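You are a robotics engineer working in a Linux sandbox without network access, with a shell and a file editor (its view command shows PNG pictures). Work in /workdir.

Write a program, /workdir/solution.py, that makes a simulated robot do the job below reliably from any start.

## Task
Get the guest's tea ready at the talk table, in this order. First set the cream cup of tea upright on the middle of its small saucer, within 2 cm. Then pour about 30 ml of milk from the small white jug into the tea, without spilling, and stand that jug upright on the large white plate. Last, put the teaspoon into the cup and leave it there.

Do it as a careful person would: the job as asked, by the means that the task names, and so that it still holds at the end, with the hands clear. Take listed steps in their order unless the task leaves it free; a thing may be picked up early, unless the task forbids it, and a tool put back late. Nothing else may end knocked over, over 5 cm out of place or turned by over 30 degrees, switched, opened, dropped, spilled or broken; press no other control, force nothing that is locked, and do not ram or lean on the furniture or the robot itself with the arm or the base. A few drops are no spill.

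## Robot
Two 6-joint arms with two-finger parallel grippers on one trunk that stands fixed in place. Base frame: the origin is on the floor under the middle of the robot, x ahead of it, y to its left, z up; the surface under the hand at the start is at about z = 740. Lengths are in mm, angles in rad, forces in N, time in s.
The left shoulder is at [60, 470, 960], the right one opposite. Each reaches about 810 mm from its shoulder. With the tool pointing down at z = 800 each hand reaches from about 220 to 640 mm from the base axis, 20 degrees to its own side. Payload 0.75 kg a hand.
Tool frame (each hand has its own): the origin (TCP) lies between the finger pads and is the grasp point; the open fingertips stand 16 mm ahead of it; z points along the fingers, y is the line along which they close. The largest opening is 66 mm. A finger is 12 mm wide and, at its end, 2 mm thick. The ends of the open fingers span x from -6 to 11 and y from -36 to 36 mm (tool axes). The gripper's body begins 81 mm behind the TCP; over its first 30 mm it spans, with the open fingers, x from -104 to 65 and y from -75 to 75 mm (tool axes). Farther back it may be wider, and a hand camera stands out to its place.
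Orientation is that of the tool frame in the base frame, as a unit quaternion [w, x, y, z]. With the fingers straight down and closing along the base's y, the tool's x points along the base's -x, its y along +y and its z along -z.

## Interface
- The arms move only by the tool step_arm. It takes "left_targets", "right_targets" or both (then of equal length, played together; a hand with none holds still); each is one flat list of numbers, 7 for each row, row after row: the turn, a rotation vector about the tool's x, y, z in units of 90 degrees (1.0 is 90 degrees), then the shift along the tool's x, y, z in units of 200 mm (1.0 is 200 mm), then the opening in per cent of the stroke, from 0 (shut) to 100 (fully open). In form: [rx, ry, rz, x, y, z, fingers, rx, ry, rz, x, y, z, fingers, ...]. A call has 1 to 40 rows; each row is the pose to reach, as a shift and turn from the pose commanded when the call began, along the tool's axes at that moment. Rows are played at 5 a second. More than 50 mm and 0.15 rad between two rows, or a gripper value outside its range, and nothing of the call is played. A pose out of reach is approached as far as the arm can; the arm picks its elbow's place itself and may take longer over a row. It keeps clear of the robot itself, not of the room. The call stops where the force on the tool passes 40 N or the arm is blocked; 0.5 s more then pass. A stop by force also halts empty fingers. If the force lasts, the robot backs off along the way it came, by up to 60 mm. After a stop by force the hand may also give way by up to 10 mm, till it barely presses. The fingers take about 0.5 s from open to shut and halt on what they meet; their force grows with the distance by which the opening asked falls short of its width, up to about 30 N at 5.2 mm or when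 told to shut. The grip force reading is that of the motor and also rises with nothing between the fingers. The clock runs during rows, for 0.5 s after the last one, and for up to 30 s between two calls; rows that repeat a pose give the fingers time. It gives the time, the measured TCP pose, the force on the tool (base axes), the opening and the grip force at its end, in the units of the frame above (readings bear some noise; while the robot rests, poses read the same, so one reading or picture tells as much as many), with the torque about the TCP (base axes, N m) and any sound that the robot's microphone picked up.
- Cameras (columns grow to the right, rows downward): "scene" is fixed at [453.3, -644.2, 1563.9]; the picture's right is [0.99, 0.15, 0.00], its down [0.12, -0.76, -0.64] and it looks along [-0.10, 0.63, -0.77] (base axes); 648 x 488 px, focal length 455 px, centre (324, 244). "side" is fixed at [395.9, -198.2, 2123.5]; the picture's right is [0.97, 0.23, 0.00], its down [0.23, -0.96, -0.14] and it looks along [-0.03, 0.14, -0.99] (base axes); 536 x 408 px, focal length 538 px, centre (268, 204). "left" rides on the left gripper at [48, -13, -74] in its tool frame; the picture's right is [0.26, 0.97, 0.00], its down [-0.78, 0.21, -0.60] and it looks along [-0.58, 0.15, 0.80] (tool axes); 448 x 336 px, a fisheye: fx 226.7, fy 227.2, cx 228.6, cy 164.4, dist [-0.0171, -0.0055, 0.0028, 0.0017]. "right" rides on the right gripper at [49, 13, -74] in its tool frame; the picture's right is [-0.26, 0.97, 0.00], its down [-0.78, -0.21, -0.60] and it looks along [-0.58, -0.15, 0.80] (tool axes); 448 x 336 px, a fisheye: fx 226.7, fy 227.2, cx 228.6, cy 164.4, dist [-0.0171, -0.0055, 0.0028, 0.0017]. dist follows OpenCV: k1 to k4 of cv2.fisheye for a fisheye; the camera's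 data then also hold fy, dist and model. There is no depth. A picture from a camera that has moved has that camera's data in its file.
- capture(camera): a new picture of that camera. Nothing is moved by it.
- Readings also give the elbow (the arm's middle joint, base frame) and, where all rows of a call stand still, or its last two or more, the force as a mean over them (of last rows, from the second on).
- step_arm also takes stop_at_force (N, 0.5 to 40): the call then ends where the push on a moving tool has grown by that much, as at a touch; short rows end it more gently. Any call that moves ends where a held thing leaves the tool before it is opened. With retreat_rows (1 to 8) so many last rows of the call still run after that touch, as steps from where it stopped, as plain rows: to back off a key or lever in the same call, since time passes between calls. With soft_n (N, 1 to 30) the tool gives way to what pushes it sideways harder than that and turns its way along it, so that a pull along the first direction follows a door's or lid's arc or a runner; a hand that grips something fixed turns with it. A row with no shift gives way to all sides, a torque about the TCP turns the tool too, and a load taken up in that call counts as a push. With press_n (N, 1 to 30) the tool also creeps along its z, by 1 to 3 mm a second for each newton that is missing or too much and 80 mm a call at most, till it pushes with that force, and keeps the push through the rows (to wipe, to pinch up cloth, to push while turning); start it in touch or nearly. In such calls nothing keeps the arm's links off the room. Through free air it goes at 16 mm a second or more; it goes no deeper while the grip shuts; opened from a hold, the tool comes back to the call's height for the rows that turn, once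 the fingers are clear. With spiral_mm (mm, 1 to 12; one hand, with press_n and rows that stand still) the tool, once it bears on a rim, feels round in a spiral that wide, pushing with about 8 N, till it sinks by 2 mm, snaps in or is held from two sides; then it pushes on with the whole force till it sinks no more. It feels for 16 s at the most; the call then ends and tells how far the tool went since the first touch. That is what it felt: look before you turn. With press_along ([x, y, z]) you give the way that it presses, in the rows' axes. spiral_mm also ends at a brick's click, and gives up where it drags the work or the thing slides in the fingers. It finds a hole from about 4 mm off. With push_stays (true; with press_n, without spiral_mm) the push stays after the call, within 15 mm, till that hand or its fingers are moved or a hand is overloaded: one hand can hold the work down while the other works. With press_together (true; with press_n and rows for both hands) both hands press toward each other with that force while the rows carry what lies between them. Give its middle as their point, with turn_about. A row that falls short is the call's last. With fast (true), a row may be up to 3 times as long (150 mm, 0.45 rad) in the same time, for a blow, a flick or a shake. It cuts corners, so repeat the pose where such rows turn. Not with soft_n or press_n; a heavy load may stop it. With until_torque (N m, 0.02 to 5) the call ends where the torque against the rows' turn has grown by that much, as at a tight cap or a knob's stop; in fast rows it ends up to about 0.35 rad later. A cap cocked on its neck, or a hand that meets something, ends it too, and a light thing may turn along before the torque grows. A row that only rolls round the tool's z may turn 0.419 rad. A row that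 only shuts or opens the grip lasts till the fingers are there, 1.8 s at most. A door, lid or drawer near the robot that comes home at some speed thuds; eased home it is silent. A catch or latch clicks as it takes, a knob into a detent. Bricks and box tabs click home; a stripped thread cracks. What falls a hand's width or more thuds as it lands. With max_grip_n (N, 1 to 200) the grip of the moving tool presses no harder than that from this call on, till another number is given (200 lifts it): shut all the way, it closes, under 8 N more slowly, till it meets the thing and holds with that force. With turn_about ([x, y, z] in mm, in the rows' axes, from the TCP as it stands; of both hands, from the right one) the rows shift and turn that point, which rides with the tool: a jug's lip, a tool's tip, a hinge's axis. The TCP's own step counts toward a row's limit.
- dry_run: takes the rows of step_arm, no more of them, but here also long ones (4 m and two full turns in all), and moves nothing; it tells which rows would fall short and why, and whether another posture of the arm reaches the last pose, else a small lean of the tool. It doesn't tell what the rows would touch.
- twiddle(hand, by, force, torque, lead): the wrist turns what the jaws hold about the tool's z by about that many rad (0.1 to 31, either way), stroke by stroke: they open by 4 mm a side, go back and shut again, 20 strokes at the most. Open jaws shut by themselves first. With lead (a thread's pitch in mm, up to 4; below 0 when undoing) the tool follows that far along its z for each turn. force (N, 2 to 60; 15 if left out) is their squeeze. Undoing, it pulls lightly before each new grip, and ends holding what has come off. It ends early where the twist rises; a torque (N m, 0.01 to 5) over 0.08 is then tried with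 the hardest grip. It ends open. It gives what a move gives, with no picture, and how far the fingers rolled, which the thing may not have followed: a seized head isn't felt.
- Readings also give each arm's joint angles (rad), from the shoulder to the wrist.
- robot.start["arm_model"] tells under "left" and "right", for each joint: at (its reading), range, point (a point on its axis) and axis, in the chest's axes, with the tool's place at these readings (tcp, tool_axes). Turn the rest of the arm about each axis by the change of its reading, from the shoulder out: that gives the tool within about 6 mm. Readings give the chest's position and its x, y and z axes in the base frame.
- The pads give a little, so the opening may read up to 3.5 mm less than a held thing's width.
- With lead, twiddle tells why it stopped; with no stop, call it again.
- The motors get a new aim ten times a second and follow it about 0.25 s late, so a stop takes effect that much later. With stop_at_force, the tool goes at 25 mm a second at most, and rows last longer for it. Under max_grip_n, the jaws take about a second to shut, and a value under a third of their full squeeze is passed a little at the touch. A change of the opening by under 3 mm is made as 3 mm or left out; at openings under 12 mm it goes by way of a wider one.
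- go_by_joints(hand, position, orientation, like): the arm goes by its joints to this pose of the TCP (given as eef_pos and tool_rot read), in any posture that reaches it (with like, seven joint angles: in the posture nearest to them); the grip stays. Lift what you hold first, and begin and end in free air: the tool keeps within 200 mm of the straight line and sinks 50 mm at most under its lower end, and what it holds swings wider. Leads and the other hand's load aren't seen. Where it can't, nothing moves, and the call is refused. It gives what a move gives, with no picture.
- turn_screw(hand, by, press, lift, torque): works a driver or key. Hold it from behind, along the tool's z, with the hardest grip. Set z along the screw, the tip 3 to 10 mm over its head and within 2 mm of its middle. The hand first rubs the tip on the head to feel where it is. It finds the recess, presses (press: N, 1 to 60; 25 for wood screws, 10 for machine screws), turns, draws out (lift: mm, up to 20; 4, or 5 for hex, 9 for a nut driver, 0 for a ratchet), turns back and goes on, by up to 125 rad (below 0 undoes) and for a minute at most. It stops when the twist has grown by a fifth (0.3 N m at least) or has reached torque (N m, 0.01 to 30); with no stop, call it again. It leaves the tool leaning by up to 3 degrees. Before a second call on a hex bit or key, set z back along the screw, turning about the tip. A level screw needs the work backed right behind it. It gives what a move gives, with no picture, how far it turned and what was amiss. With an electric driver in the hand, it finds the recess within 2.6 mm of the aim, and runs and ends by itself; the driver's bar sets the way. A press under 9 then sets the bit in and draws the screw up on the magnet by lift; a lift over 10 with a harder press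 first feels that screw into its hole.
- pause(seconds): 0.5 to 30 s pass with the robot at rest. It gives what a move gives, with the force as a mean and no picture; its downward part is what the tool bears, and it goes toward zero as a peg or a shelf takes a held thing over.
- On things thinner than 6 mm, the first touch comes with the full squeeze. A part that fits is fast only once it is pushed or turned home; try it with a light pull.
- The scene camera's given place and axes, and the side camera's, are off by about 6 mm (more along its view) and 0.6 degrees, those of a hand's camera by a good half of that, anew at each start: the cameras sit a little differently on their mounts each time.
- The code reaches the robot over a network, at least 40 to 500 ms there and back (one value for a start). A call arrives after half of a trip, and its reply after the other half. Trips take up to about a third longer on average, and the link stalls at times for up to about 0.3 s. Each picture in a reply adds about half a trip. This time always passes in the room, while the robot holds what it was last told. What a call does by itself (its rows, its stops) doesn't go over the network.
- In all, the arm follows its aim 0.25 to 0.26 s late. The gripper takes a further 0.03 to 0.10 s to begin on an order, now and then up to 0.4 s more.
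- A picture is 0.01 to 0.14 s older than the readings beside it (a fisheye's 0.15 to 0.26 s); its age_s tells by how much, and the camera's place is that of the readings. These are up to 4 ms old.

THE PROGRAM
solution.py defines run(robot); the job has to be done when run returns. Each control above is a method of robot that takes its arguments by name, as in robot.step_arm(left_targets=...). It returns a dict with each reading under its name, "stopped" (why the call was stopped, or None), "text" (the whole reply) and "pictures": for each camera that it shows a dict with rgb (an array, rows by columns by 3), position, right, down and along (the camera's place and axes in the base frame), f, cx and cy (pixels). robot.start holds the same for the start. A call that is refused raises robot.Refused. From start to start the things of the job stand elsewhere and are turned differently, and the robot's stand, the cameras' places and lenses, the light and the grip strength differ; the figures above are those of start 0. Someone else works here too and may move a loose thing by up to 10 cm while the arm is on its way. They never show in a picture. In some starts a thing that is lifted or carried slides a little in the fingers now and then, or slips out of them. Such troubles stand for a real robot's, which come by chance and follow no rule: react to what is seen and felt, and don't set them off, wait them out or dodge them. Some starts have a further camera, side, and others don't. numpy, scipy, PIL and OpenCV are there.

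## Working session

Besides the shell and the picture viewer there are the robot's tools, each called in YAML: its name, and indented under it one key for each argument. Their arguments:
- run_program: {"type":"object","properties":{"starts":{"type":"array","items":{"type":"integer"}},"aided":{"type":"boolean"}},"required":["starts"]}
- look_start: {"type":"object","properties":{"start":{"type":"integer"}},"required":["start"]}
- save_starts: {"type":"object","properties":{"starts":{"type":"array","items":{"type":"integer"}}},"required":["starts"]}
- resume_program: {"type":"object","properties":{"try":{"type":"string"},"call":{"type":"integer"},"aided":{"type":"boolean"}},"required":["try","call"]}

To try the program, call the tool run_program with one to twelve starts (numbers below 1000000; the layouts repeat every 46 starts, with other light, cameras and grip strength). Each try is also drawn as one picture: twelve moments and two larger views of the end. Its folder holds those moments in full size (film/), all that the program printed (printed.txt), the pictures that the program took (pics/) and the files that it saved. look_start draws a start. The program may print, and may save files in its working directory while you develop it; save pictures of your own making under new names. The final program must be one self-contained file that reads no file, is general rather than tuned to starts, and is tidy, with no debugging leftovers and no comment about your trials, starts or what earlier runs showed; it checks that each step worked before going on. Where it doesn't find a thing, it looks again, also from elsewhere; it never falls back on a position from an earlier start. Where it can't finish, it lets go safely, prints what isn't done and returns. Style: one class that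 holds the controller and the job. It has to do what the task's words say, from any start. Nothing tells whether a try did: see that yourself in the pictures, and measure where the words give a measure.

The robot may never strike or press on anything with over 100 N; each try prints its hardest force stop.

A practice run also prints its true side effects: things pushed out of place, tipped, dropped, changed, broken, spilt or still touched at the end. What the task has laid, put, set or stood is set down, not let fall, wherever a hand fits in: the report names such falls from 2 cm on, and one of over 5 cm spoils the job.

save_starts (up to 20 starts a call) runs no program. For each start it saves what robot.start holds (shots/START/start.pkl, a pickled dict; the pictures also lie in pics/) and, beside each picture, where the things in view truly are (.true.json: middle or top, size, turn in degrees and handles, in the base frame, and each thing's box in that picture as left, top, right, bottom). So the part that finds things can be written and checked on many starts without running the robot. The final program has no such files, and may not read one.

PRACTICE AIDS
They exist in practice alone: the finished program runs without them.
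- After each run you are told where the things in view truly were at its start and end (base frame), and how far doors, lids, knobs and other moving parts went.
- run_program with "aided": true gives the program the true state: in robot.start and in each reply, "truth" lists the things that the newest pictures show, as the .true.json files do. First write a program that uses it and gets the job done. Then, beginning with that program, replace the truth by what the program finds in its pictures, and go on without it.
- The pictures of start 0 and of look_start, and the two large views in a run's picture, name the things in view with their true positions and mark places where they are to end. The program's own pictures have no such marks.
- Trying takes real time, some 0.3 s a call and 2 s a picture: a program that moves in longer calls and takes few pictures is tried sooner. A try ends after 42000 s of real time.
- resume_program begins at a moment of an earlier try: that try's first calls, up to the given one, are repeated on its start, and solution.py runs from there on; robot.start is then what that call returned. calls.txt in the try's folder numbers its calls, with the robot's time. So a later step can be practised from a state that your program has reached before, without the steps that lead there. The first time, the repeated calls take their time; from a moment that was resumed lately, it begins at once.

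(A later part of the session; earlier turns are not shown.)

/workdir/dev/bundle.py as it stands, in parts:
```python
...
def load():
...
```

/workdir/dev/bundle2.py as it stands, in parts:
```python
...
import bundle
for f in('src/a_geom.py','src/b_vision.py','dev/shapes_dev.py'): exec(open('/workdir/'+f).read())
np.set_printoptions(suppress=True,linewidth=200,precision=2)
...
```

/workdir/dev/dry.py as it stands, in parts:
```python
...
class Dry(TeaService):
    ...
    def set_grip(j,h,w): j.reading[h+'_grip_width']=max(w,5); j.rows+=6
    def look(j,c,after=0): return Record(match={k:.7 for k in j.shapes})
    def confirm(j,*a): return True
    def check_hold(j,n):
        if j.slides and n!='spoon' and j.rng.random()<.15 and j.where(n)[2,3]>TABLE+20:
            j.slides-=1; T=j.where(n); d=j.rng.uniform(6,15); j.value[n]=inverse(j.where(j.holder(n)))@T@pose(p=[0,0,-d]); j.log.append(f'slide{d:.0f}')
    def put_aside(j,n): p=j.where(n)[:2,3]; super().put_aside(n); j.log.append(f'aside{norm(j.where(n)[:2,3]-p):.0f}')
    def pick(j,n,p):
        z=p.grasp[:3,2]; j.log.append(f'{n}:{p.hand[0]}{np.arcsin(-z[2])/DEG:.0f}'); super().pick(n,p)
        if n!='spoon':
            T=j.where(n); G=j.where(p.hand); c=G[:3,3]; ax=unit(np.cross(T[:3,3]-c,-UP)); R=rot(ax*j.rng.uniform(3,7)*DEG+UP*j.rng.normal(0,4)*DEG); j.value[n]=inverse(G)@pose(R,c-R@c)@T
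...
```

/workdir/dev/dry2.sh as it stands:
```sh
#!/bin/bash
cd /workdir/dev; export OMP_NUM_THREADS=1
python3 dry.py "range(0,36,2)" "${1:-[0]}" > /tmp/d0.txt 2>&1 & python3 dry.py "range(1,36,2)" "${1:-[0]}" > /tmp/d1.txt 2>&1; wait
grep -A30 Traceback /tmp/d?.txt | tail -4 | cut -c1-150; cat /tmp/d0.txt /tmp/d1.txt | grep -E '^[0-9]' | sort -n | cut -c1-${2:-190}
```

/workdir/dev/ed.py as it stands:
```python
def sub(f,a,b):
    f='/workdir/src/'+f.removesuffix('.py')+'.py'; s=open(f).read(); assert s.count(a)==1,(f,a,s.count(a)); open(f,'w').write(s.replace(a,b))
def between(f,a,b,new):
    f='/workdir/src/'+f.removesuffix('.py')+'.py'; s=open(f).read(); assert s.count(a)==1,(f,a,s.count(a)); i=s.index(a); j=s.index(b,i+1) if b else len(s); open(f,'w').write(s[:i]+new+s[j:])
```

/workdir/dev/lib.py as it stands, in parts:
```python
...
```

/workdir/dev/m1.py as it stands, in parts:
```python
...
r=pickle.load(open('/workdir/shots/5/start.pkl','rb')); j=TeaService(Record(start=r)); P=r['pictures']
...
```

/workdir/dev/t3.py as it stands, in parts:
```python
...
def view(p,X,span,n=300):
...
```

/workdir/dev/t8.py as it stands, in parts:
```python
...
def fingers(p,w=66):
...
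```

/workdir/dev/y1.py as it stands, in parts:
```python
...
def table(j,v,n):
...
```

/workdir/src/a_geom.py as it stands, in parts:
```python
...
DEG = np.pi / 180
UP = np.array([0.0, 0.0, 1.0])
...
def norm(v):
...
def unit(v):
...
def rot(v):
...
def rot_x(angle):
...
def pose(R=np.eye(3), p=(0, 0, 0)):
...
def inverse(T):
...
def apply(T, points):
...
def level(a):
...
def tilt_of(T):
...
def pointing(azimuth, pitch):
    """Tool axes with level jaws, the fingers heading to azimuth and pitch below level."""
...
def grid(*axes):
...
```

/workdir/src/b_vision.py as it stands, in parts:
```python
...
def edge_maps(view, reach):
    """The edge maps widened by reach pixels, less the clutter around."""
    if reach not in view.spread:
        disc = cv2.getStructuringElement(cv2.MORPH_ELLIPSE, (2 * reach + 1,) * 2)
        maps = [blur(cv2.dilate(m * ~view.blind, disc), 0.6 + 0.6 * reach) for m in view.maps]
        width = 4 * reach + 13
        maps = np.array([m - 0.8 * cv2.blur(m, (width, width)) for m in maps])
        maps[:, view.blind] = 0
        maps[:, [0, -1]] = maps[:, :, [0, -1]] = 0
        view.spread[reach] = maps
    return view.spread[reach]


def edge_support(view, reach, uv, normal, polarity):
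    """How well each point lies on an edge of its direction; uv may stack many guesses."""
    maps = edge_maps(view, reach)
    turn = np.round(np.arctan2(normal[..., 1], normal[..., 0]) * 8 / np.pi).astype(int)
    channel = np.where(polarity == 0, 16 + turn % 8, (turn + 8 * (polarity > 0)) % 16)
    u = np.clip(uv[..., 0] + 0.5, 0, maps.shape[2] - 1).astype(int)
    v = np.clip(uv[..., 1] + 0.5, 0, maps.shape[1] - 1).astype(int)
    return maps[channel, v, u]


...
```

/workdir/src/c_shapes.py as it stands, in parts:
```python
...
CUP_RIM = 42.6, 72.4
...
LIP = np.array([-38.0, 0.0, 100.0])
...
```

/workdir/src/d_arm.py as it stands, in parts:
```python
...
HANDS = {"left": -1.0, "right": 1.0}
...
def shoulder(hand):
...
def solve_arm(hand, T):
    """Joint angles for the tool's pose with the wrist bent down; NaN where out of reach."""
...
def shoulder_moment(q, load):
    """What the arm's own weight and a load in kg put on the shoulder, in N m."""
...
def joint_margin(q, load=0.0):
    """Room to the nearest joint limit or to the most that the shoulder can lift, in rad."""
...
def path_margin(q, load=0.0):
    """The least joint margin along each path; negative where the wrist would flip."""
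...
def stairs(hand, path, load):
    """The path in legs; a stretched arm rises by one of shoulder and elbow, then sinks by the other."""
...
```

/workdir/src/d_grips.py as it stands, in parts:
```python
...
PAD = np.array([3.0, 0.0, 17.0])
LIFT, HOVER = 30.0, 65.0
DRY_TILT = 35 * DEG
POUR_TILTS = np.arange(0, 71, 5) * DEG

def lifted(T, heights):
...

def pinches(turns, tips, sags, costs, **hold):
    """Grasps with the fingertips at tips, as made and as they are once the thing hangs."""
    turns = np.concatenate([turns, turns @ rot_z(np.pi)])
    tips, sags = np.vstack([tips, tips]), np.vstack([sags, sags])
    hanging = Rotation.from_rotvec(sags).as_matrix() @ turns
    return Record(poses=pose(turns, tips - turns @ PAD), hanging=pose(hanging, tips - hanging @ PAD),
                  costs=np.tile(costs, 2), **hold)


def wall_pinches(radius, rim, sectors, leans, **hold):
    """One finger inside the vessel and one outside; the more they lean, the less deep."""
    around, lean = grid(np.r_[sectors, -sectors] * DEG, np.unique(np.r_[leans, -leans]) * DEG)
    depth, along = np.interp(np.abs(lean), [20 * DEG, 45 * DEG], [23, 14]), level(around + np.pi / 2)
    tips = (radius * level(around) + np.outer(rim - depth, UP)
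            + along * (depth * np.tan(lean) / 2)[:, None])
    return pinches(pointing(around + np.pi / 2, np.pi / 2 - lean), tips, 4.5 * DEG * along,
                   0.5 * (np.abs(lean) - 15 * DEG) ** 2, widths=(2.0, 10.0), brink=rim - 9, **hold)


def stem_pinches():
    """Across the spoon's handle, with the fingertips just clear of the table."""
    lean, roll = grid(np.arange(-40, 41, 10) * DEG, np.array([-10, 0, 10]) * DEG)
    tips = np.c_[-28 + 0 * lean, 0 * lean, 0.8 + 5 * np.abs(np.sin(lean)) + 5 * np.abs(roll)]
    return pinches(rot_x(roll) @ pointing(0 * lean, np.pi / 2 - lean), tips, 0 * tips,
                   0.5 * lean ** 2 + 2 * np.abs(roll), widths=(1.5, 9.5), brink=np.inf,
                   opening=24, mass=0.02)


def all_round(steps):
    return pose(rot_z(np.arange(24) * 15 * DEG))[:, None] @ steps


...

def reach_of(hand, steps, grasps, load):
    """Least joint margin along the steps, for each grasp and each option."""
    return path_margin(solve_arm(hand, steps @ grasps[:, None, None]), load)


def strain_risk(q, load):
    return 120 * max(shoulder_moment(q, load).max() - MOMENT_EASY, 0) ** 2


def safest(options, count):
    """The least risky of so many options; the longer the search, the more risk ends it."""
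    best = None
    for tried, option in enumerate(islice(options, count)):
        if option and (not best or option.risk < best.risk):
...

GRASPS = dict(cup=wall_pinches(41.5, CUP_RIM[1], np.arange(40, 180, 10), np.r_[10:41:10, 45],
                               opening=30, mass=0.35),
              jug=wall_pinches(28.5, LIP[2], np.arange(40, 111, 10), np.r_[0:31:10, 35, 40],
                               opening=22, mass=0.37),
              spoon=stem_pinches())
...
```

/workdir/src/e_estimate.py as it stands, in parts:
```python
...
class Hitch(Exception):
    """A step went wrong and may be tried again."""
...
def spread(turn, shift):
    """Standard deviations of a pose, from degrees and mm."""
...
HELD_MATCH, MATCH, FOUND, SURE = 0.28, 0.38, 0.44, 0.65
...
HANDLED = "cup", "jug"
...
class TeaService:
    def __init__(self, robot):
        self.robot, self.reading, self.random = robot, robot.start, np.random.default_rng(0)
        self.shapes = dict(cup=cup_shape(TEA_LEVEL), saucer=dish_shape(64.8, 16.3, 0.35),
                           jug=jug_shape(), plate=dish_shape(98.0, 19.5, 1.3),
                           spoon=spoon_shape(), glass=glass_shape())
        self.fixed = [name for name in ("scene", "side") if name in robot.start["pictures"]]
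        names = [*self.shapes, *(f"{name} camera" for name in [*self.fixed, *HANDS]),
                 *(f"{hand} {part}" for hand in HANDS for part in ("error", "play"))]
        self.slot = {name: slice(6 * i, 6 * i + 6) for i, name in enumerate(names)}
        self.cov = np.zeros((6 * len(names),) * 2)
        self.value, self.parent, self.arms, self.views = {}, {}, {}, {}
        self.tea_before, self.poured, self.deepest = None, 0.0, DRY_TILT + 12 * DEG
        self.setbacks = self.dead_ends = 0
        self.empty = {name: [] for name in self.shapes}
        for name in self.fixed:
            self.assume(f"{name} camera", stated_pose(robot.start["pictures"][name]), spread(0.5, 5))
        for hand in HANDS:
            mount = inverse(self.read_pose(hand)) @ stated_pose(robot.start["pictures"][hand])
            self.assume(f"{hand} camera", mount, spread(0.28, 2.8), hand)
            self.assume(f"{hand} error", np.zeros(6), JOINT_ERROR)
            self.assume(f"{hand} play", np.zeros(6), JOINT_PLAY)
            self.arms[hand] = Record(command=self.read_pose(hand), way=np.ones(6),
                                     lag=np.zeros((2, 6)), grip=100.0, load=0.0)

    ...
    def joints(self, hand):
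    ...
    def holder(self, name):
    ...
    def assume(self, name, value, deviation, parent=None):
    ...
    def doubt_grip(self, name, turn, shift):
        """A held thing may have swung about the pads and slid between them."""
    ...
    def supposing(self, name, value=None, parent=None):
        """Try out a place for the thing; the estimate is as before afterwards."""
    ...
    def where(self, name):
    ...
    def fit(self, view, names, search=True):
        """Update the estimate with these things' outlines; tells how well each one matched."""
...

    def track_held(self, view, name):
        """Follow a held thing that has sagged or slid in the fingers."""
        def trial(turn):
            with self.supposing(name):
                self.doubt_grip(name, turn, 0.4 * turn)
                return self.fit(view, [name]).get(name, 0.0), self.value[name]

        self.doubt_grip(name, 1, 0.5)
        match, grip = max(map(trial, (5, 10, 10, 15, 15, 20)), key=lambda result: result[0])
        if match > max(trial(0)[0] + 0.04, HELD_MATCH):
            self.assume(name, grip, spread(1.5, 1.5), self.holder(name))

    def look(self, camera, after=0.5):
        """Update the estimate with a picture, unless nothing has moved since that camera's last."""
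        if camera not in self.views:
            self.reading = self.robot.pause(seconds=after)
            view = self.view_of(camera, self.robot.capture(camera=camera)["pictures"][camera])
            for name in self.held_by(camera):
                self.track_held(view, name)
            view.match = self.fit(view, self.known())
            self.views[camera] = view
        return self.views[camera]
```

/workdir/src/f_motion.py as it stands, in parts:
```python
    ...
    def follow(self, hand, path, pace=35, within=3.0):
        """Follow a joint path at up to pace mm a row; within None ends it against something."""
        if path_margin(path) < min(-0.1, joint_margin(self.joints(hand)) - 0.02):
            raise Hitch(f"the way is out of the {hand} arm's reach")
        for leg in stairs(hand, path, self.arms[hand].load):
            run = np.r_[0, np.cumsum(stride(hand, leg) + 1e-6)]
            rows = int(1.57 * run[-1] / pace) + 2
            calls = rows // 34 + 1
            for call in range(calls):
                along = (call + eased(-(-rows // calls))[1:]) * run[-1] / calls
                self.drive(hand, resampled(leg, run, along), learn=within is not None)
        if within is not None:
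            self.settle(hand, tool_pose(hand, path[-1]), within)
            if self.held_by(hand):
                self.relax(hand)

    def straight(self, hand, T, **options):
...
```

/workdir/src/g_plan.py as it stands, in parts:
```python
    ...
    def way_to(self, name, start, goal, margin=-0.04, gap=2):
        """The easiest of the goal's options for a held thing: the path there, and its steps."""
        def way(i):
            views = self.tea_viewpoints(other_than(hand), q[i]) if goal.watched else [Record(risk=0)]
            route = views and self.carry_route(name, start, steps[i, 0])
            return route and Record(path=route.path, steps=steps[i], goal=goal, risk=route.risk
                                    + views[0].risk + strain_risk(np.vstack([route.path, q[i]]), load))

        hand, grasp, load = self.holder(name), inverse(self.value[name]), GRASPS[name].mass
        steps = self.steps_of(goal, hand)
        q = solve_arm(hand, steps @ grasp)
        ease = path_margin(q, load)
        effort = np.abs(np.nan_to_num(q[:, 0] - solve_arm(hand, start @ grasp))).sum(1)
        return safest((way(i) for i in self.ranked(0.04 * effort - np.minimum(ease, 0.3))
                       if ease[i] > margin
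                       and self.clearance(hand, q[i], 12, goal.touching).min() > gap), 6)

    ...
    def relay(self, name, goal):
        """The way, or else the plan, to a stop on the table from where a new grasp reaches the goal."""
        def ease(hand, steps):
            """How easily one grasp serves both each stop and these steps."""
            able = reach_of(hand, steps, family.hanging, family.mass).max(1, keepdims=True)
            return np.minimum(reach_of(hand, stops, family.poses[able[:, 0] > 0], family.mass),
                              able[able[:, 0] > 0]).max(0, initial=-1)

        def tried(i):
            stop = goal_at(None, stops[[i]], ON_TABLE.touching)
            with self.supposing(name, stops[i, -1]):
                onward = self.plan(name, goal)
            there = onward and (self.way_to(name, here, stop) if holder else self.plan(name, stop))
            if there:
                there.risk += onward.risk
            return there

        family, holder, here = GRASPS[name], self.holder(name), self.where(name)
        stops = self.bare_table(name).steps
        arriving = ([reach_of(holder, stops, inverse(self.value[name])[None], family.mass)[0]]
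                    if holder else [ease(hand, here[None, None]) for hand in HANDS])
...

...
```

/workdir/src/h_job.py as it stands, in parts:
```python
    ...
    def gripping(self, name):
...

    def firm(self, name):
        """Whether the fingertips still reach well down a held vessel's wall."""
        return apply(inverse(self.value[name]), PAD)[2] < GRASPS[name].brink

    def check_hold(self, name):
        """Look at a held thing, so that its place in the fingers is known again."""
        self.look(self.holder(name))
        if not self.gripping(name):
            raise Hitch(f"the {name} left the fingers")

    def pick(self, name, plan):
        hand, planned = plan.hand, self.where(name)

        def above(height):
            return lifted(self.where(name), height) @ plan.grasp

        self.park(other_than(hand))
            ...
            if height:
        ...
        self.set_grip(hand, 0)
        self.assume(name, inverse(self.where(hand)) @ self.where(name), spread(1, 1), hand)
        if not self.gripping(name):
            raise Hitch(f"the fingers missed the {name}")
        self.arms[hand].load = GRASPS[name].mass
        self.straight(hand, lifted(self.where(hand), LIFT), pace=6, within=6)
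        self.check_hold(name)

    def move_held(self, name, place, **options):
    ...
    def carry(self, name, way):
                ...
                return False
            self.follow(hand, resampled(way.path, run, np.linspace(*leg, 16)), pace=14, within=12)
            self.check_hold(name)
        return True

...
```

```bash
cd /workdir; export OMP_NUM_THREADS=1; cat > /tmp/e.py <<'E'
import sys; sys.path.insert(0,'dev')
from ed import *
between('d_grips','def pinches(','def all_round','''def pinches(turns, tips, sags, costs, **hold):
    """Grasps with the fingertips at tips, as made and as they are once the thing hangs."""
    hanging = Rotation.from_rotvec(sags).as_matrix() @ turns
    return Record(poses=pose(turns, tips - turns @ PAD), hanging=pose(hanging, tips - hanging @ PAD),
                  costs=costs, **hold)


def wall_pinches(radius, rim, sectors, leans, **hold):
    """One finger inside the vessel and one outside; the more they lean, the less deep.

    Leans below zero are kept small, as they bring the fingers' broad edge down on the rim.
    """
    around, way, lean = grid(np.r_[sectors, -sectors] * DEG, [-np.pi / 2, np.pi / 2], leans * DEG)
    depth = np.interp(lean, [20 * DEG, 45 * DEG], [23, 14]) + np.minimum(lean, 0) / (10 * DEG)
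    tips = (radius * level(around) + np.outer(rim - depth, UP)
            + level(around + way) * (depth * np.tan(lean) / 2)[:, None])
    return pinches(pointing(around + way, np.pi / 2 - lean), tips,
                   4.5 * DEG * level(around + np.pi / 2), 0.5 * (lean - 15 * DEG) ** 2,
                   widths=(2.0, 10.0), brink=rim - 9, **hold)


def stem_pinches():
    """Across the spoon's handle, with the fingertips just clear of the table."""
    way, lean, roll = grid([0, np.pi], np.arange(-40, 41, 10) * DEG, np.array([-10, 0, 10]) * DEG)
    tips = np.c_[-28 + 0 * lean, 0 * lean, 0.8 + 5 * np.abs(np.sin(lean)) + 5 * np.abs(roll)]
    return pinches(rot_x(roll) @ pointing(way, np.pi / 2 - lean), tips, 0 * tips,
                   0.5 * lean ** 2 + 2 * np.abs(roll), widths=(1.5, 9.5), opening=24, mass=0.02)


''')
between('d_grips','def reach_of(','def strain_risk','''def reach_of(hand, steps, grasps, load):
    """Least joint margin along the steps, for each grasp and each option.

    There is none where a tilted thing's weight would twist it round between the pads.
    """
    def margin(tool):
        twist = load * np.abs((np.cross(steps[..., :3, 2], UP) * tool[..., :3, 1]).sum(-1)).max(-1)
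        return np.where(twist < TWIST_HIGH, path_margin(solve_arm(hand, tool), load), -9)

    return np.reshape([margin(steps @ grasp) for grasp in grasps], (len(grasps), len(steps)))


''')
between('d_grips','GRASPS = dict','SEATS =','''GRASPS = dict(cup=wall_pinches(41.5, CUP_RIM[1], np.r_[40:180:10], np.r_[-30:41:10, 45],
                               opening=32, mass=0.35),
              jug=wall_pinches(28.5, LIP[2], np.r_[40:61:10, 80:111:10], np.r_[-20:31:10, 35, 40],
                               opening=30, mass=0.37),
              spoon=stem_pinches())
''')
sub('d_grips','LIFT, HOVER = 30.0, 65.0\n','LIFT, HOVER = 30.0, 65.0\nTWIST_HIGH, SWING_HIGH = 0.33, 17 * DEG\n')
sub('g_plan','''        q = solve_arm(hand, steps @ grasp)
        ease = path_margin(q, load)
''','''        q, ease = solve_arm(hand, steps @ grasp), reach_of(hand, steps, [grasp], load)[0]
''')
sub('g_plan','inverse(self.value[name])[None], family.mass)[0]]','[inverse(self.value[name])], family.mass)[0]]')
between('e_estimate','    def track_held','    def look(','''    def track_held(self, name, views):
        """Follow a held thing that has sagged or slid in the fingers."""
        def trial(turn):
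            with self.supposing(name):
                self.doubt_grip(name, turn, 0.4 * turn)
                return sum(self.fit(view, [name]).get(name, 0) for view in views), self.value[name]

        self.doubt_grip(name, 1, 0.5)
        match, grip = max(map(trial, (5, 10, 10, 15, 15, 20)), key=lambda result: result[0])
        if match > max(trial(0)[0] + 0.04 * len(views), HELD_MATCH):
            self.assume(name, grip, spread(1.5, 1.5), self.holder(name))

''')
sub('e_estimate','self.track_held(view, name)','self.track_held(name, [view])')
sub('e_estimate','grip=100.0, load=0.0)','grip=100.0, load=0.0, taken=None)')
between('h_job','    def firm(','    def pick(','''    def firm(self, name):
        """Whether a held vessel has neither swung far in the fingers nor slid to their tips."""
        grip, taken = self.value[name], self.arms[self.holder(name)].taken
        return name not in HANDLED or (tilt_of(inverse(taken) @ grip) < SWING_HIGH
                                       and apply(inverse(grip), PAD)[2] < GRASPS[name].brink)

    def check_hold(self, name, *witnesses):
        """Look at a held thing, so that its place in the fingers is known again."""
        witnesses = witnesses if name in HANDLED else ()
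        views = [self.look(camera) for camera in (self.holder(name), *witnesses)]
        if not self.gripping(name):
            raise Hitch(f"the {name} left the fingers")
        if any(view.match.get(name, 1) < FOUND for view in views[1:]):
            self.track_held(name, views)

''')
sub('h_job','''        self.arms[hand].load = GRASPS[name].mass
        self.straight(hand, lifted(self.where(hand), LIFT), pace=6, within=6)
        self.check_hold(name)
''','''        self.arms[hand].load = GRASPS[name].mass
        self.straight(hand, lifted(self.where(hand), LIFT), pace=6, within=6)
        self.check_hold(name, *self.fixed)
''')
sub('h_job','''        self.assume(name, inverse(self.where(hand)) @ self.where(name), spread(1, 1), hand)
''','''        self.arms[hand].taken = inverse(self.where(hand)) @ self.where(name)
        self.assume(name, self.arms[hand].taken, spread(1, 1), hand)
''')
sub('h_job','''pace=14, within=12)
            self.check_hold(name)''','''pace=14, within=12)
            self.check_hold(name, *self.fixed)''')
sub('f_motion','''        if path_margin(path) < min(-0.1, joint_margin(self.joints(hand)) - 0.02):
            raise Hitch(f"the way is out of the {hand} arm's reach")
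        for leg in stairs(hand, path, self.arms[hand].load):''','''        load = self.arms[hand].load
        if path_margin(path, load) < min(-0.07, joint_margin(self.joints(hand), load) - 0.02):
            raise Hitch(f"the way is out of the {hand} arm's reach")
        for leg in stairs(hand, path, load):''')
# memory
sub('b_vision','view.spread[reach] = maps\n','view.spread[reach] = (120 * maps).round().astype(np.int8)\n')
sub('b_vision','''    u = np.clip(uv[..., 0] + 0.5, 0, maps.shape[2] - 1).astype(int)
    v = np.clip(uv[..., 1] + 0.5, 0, maps.shape[1] - 1).astype(int)
    return maps[channel, v, u]''','''    u = np.clip(uv[..., 0] + 0.5, 0, maps.shape[2] - 1).astype(np.int16)
    v = np.clip(uv[..., 1] + 0.5, 0, maps.shape[1] - 1).astype(np.int16)
    return maps[channel, v, u] / np.float32(120)''')
E
python /tmp/e.py; sed -i 's/def check_hold(j,n):/def check_hold(j,n,*a):/' dev/dry.py; cd dev; python m1.py; python - <<'E'
from lib import *
for run,i in (('026_start2',124),('026_start2',116),('026_start11',152)):
    L=pickle.load(open(f'/workdir/runs/{run}/log.pkl','rb')); r=[e['r'] for e in L[:i+1] if 'time_s' in e['r']][-1]; q=np.delete(r['right_joint angles'],2); print(run,q,shoulder_moment(q,.37),joint_margin(q,.37))
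E
```

```text
import 94
init 97
views 258
plate 338
cup 348
saucer 348
jug 348
glass 393 2.8344993591308594
spoon 393 7.541088581085205
plate 393 1.0892724990844727
dry 473
026_start2 [ 0.82  1.    0.7   0.56  1.08 -1.48] 12.872331687312393 -0.04800000000000004
026_start2 [ 0.89  0.86  0.89  0.38  1.06 -1.34] 12.308543296923558 0.06839999999999999
026_start11 [0.84 0.64 1.48 1.3  0.53 1.84] 11.100551427464383 0.28400000000000003
```

```bash
cd /workdir; export OMP_NUM_THREADS=1; time dev/dry2.sh "[0]" 150
```

```text
0 0 cup:l60 jug:r70 watch250/25 m0.22 side45 spoon:r90 top41 q1.15 M11.8 n54 248s cpu15 
1 0 cup:l60 jug:r60 watch250/36 m0.17 side50 spoon:r90 top42 q0.93 M12.3 n61 264s cpu28 
2 0 cup:l70 jug:r70 watch250/30 m0.20 side55 spoon:l90 top53 q0.79 M12.0 n69 274s cpu16 
3 0 cup:l50 jug:r70 watch205/43 m0.22 side-105 spoon:r80 top42 q0.84 M12.0 n73 286s cpu10 
4 0 cup:l60 cup:r50 jug:r60 jug:r60 watch205/43 m0.16 side-130 spoon:l90 top47 q0.80 M12.1 n99 410s cpu33 
5 0 cup:l80 cup:r50 jug:r60 watch250/25 m0.14 side-55 spoon:r80 top62 q0.80 M12.2 n89 370s cpu26 
6 0 cup:r50 jug:r90 watch250/25 m0.23 side-65 spoon:r90 top42 q0.79 M11.7 n62 271s cpu8 
7 0 cup:l80 cup:r50 jug:r60 jug:r55 watch250/30 m-0.01 side40 spoon:r90 top42 q0.82 M12.5 n109 382s cpu185 
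8 0 cup:l50 cup:r50 jug:r60 jug:r70 watch205/43 m0.23 side-105 spoon:r90 top48 q0.85 M11.8 n88 361s cpu11 
9 0 cup:l50 jug:r70 jug:l70 watch205/43 m0.23 side115 jug:r50 spoon:r70 top42 q0.85 M12.1 n92 394s cpu32 
10 0 cup:l50 jug:r70 jug:l55 watch205/36 m0.10 side120 jug:r55 spoon:r90 top35 q0.87 M12.3 n108 404s cpu31 
11 0 cup:l70 jug:r50 jug:r70 watch205/43 m0.28 side-105 spoon:l80 top50 q0.81 M12.6 n84 314s cpu76 
12 0 cup:l60 jug:r50 jug:l70 watch250/36 m0.24 side120 jug:r50 spoon:l90 top42 q0.63 M11.9 n98 397s cpu9 
13 0 cup:l50 jug:r50 watch170/36 m0.06 side-110 spoon:l80 top41 q1.00 M12.4 n58 272s cpu24 
14 0 cup:r50 jug:r70 watch250/36 m0.28 side-135 spoon:r90 top43 q1.02 M11.6 n51 229s cpu8 
15 0 cup:l50 jug:r50 jug:l50 watch205/43 m0.04 side140 jug:r70 spoon:l80 top50 q0.80 M12.4 n106 411s cpu23 
16 0 cup:l50 jug:r60 watch205/30 m0.12 side80 spoon:l80 top38 q0.87 M12.0 n67 276s cpu12 
17 0 cup:l80 cup:r50 jug:r70 watch250/30 m0.26 side-55 spoon:r70 top47 q0.90 M11.8 n73 321s cpu21 
18 0 cup:l50 jug:r60 jug:r50 watch205/43 m0.33 side-125 spoon:r90 top50 q0.92 M12.5 n73 290s cpu73 
19 0 cup:l80 jug:r80 jug:l55 watch250/43 m0.20 side-70 jug:r60 spoon:l80 top42 q0.90 M11.8 n87 340s cpu46 
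20 0 cup:l60 jug:r60 watch250/25 m0.13 side45 spoon:l90 top51 q0.97 M12.2 n70 273s cpu19 
21 0 cup:l50 jug:r60 watch250/43 m0.32 side-115 spoon:r80 top42 q0.96 M12.2 n52 221s cpu6 
22 0 cup:l50 jug:r70 jug:l55 watch205/36 m0.11 side120 jug:r55 spoon:l90 top52 q0.81 M12.2 n113 441s cpu31 
23 0 cup:l60 jug:r70 watch205/43 m0.28 side-110 spoon:l90 top48 q0.88 M11.7 n60 242s cpu5 
24 0 cup:l70 jug:r50 jug:l60 watch250/30 m0.37 side135 jug:r55 spoon:l90 top42 q0.74 M11.6 n99 391s cpu24 
25 0 cup:l60 jug:r80 watch205/36 m0.29 side-110 spoon:r80 top41 q1.08 M11.5 n52 234s cpu8 
26 0 cup:l50 jug:r50 watch170/36 m0.05 side-120 spoon:l80 top47 q1.16 M12.3 n56 271s cpu32 
27 0 cup:l60 jug:r50 watch250/36 m0.06 side50 spoon:l90 top42 q0.96 M12.4 n62 283s cpu18 
28 0 cup:l50 jug:r70 watch205/43 m0.24 side-105 spoon:r76 top42 q0.84 M11.9 n70 293s cpu7 
29 0 cup:l50 jug:r80 watch250/43 m0.30 side-125 spoon:r90 top42 q1.02 M11.9 n59 268s cpu6 
30 0 cup:r50 jug:r80 watch205/36 m0.31 side-110 spoon:r90 top48 q1.10 M11.7 n52 232s cpu6 
31 0 cup:l60 jug:r55 jug:l70 watch250/30 m0.21 side55 jug:r50 spoon:r80 top42 q0.96 M12.0 n83 371s cpu25 
32 0 cup:l50 jug:r80 watch250/30 m0.27 side-50 spoon:r80 top42 q0.75 M11.7 n68 290s cpu19 
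33 0 cup:l60 jug:r70 watch205/43 m0.31 side-105 spoon:l90 top41 q0.82 M11.7 n65 258s cpu5 
34 0 cup:l50 jug:r55 watch250/36 m0.09 side50 spoon:l80 top42 q0.94 M12.4 n67 277s cpu42 
35 0 cup:l50 jug:r60 watch205/43 m0.15 side-110 spoon:l90 top44 q1.09 M12.0 n52 235s cpu7 
real	9m13.654s
user	15m37.752s
sys	0m2.846s
```

```bash
cd /workdir; export OMP_NUM_THREADS=1; cat > dev/j4.py <<'E'
from lib import *
rows=[]
for d in sorted(glob.glob('/workdir/runs/02[16]_*')+glob.glob('/workdir/runs/019_*')):
    try: L=pickle.load(open(d+'/log.pkl','rb'))
    except Exception: continue
    prev=L[0]['r']
    for i,e in enumerate(L[1:],1):
        r=e['r']
        if 'time_s' not in r: continue
        for h in HANDS:
            if e['args'].get(h+'_targets'):
                q0,q1=[np.delete(x[h+'_joint angles'],2) for x in (prev,r)]; dq=q1-q0; load=.37*(r[h+'_finger_force']>15 and 3<r[h+'_grip_width']<8)
                rad=unit((np.array(r[h+'_eef_pos'])-shoulder(h))*[1,1,0]); F=np.array(r[h+'_contact_force'])
                if q1[2]<0.97 and dq[1]<-0.015 and abs(dq[2])<0.12: rows.append((q1[2],d[14:],i,load,shoulder_moment(q1,load),dq[1],dq[2],F@rad,norm(F),bool(r['stopped'])))
        prev=r
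for r in sorted(rows)[:34]: print('q%.2f %s %d load%.2f M%.1f ds%.2f de%.2f Frad%.0f F%.0f %s'%r)
E
python dev/j4.py
```

```text
q0.77 026_start13 82 load0.00 M8.9 ds-0.02 de0.00 Frad7 F8 False
q0.78 026_start13 83 load0.00 M8.8 ds-0.02 de0.01 Frad29 F30 False
q0.79 026_start11 190 load0.00 M9.2 ds-0.09 de-0.01 Frad28 F29 False
q0.82 026_start3 70 load0.00 M8.5 ds-0.03 de-0.01 Frad-1 F10 False
q0.83 021_start34 331 load0.37 M12.0 ds-0.02 de0.00 Frad6 F9 False
q0.87 026_start11 192 load0.00 M8.8 ds-0.09 de0.01 Frad17 F17 False
q0.88 026_start8 58 load0.00 M9.9 ds-0.06 de-0.01 Frad13 F14 False
q0.89 021_start16 242 load0.37 M12.0 ds-0.04 de-0.01 Frad28 F29 False
q0.89 021_start34 333 load0.37 M12.0 ds-0.05 de0.00 Frad10 F12 False
q0.89 026_start8 57 load0.00 M10.1 ds-0.05 de-0.07 Frad-1 F9 False
q0.89 026_start13 172 load0.00 M8.9 ds-0.03 de-0.02 Frad13 F14 False
q0.89 021_start16 183 load0.37 M11.8 ds-0.08 de-0.01 Frad-3 F12 False
q0.90 026_start13 210 load0.00 M8.9 ds-0.03 de0.01 Frad15 F16 False
q0.91 021_start16 109 load0.37 M11.9 ds-0.04 de0.00 Frad6 F12 False
q0.92 026_start2 11 load0.00 M8.6 ds-0.02 de0.02 Frad13 F14 False
q0.92 026_start11 194 load0.00 M8.5 ds-0.07 de-0.02 Frad4 F7 False
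q0.92 026_start8 60 load0.00 M9.6 ds-0.06 de-0.01 Frad1 F8 False
q0.93 021_start16 53 load0.00 M8.8 ds-0.02 de-0.04 Frad0 F9 False
q0.93 021_start7 455 load0.00 M9.6 ds-0.09 de-0.00 Frad2 F8 False
q0.93 021_start7 452 load0.00 M9.8 ds-0.07 de-0.05 Frad-0 F9 False
q0.93 026_start11 185 load0.00 M9.6 ds-0.06 de-0.07 Frad2 F8 False
q0.93 026_start13 174 load0.00 M8.7 ds-0.03 de-0.01 Frad2 F8 False
q0.94 026_start13 212 load0.00 M8.7 ds-0.04 de0.00 Frad28 F29 False
q0.94 026_start13 243 load0.00 M8.4 ds-0.03 de-0.01 Frad6 F8 False
q0.95 021_start1 3 load0.00 M7.4 ds-0.04 de-0.01 Frad2 F7 False
q0.95 026_start2 83 load0.37 M11.9 ds-0.04 de-0.02 Frad12 F16 False
q0.96 026_start2 89 load0.37 M11.8 ds-0.03 de0.01 Frad24 F26 False
q0.96 026_start8 53 load0.00 M10.2 ds-0.09 de-0.03 Frad-1 F10 False
```

```bash
cd /workdir; export OMP_NUM_THREADS=1; cd dev; python - <<'E'
from lib import *
L=pickle.load(open('/workdir/runs/026_start2/log.pkl','rb')); h='right'
def rp(r,h): w,x,y,z=r[h+'_tool_rot']; return pose(Rotation.from_quat([x,y,z,w]).as_matrix(),r[h+'_eef_pos'])
cmd=rp(L[0]['r'],h); prev=L[0]['r']
for i,e in enumerate(L[1:137],1):
    r=e['r']; t=e['args'].get(h+'_targets')
    if t:
        A=np.reshape(t,(-1,7)); C=np.array([cmd@pose(rot(a[:3]*90*DEG),a[3:6]*200) for a in A]); q=np.delete(prev[h+'_joint angles'],2)
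        if i>=123:
            cup=[t['centre'] for t in r['truth'] if t['name']=='tea cup']; Q=(solve_arm(h,C)-q)/DEG
            print(i,cup,'cmd-q0 sh',Q[:7,1].round(1),Q[-1,1].round(1),'el',Q[:7,2].round(1),Q[-1,2].round(1),(r['stopped'] or '')[11:17])
        cmd=rp(r,h) if r['stopped'] else C[-1]
    if 'time_s' in r: prev=r
print(L[125]['r']['text'][:900])
E
```

```text
123 [[446.0, 2.0, 782.0]] cmd-q0 sh [-2.3 -2.3 -2.3 -2.3 -2.3 -2.3 -2.3] -2.3 el [ 0.  -0.3 -0.7 -1.3 -2.1 -2.9 -3.9] -10.9 
124 [[446.0, 2.0, 782.0]] cmd-q0 sh [0.  0.2 0.5 0.9 1.4 2.  2.7] 7.5 el [1. 1. 1. 1. 1. 1. 1.] 1.0 
125 [[446.0, 2.0, 782.0]] cmd-q0 sh [-3.6 -3.7 -3.9 -4.1 -4.4 -4.8 -5.2] -13.5 el [0.2 0.2 0.2 0.2 0.2 0.2 0.2] 0.2 row 6 
128 [[446.0, 2.0, 782.0]] cmd-q0 sh [-3.5 -4.4 -5.3 -5.6 -5.6 -5.6 -5.6] -5.6 el [0.4 0.4 0.4 0.4 0.4 0.4 0.4] 0.4 row 3 
131 [[446.0, 2.0, 782.0]] cmd-q0 sh [-1.8 -3.5 -4.4 -5.3 -5.7 -5.7 -5.7] -5.7 el [-0.1 -0.1 -0.1 -0.1 -0.1 -0.1 -0.1] -0.1 row 4 
132 [[446.0, 2.0, 782.0]] cmd-q0 sh [-0.1 -3.3 -3.5 -3.7 -3.9 -4.  -4. ] -4.0 el [ 0.2 -0.  -0.4 -0.9 -1.3 -1.7 -1.8] -1.8 row 4 
133 [[446.0, 2.0, 782.0]] cmd-q0 sh [-0.1 -3.3 -3.5 -3.7 -3.9 -4.  -4. ] -4.0 el [ 0.2 -0.  -0.4 -0.9 -1.3 -1.7 -1.8] -1.8 row 5 
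134 [[446.0, 2.0, 782.0]] cmd-q0 sh [-0.1 -3.3 -3.5 -3.7 -3.9 -4.  -4. ] -4.0 el [ 0.2 -0.  -0.4 -0.9 -1.3 -1.7 -1.8] -1.8 row 4 
135 [[446.0, 2.0, 782.0]] cmd-q0 sh [-0.2 -3.4 -3.6 -3.8 -4.  -4.1 -4.2] -4.2 el [ 0.2  0.  -0.3 -0.7 -1.1 -1.4 -1.5] -1.5 row 4 
136 [[446.0, 2.0, 782.0]] cmd-q0 sh [-0.2 -3.4 -3.6 -3.8 -4.  -4.1 -4.2] -4.2 el [ 0.2  0.  -0.3 -0.7 -1.1 -1.4 -1.5] -1.5 row 6 
time_s: 306.9
left_eef_pos: [507.4, 144.6, 896.8]
left_tool_rot: [0.508, 0.827, -0.232, -0.064]
left_contact_force: [2.1, -0.7, -1.2]
left_ft_torque: [0.04, 0.0, 0.0]
left_grip_width: 65.7
left_finger_force: 0.1
left_joint angles: [0.307, 0.857, 0.0, 1.126, 1.08, 1.452, 2.588]
left_elbow: [312.9, 390.1, 1112.1]
right_eef_pos: [439.2, 74.6, 874.2]
right_tool_rot: [-0.249, 0.829, -0.462, -0.194]
right_contact_force: [-10.3, -10.7, -3.0]
right_ft_torque: [0.15, -0.11, -0.2]
right_grip_width: 4.2
right_finger_force: 33.4
right_joint angles: [0.82, 1.004, 0.0, 0.689, 0.56, 1.086, -1.48]
right_elbow: [254.1, -261.1, 1070.9]
right joints allow a turn about the tool's z of: [4.538, -1.571]
chest position: [0.1, 0.1, 959.9]
chest axes: [[1.0, 0.0, -0.0001], [0.0, 1.0, 0.0], [0.0001, 0.0, 1.0]]
stops so far: 1, the hardest at 40 N
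stopped in row 6 (right hand): the force on the tool passed its lim
```

```bash
cd /workdir && wc -l src/*.py && ls dev
```

```text
  121 src/a_geom.py
  180 src/b_vision.py
  102 src/c_shapes.py
  199 src/d_arm.py
  115 src/d_grips.py
  328 src/e_estimate.py
  115 src/e_find.py
  193 src/f_motion.py
  156 src/g_plan.py
  286 src/h_job.py
 1795 total
bundle.pkl
bundle.py
bundle2.pkl
bundle2.py
c2.py
core.py
crop.py
d1.txt
d2.txt
dry.py
dry2.sh
e1.py
e2.py
e3.py
ed.py
f1.py
f10.py
f11.py
f12.py
f13.py
f2.py
f3.py
f4.py
f5.py
f6.py
f7.py
f8.py
f9.py
g1.py
h1.py
h2.py
h3.py
h4.py
h5.py
h6.py
h7.py
h8.py
harness.py
i1.py
i2.py
i3.py
i4.py
j1.py
j2.py
j3.py
j4.py
lib.py
m1.png
m1.py
m2.png
m3.png
m4.png
mk.sh
mont.py
moves.py
shapes_dev.py
sheet.py
show.py
showlog.py
sum.py
sv.py
t1.py
t10.py
t2.py
t3.py
t4.py
t5.py
t6.py
t7.py
t8.py
t9.py
tab.py
u1.py
u10.py
u11.py
u12.py
u2.py
u2b.py
u3.py
u4.py
u5.py
u6.py
u7.py
u8.py
u9.py
v.png
v1.png
views0.pkl
vis.py
w1.py
w2.py
w3.py
w4.py
w5.py
w6.py
w7.py
w8.py
x1.py
x10.py
x2.py
x3.py
x4.py
x5.py
x6.py
x7.py
x8.py
x9.py
y1.py
```

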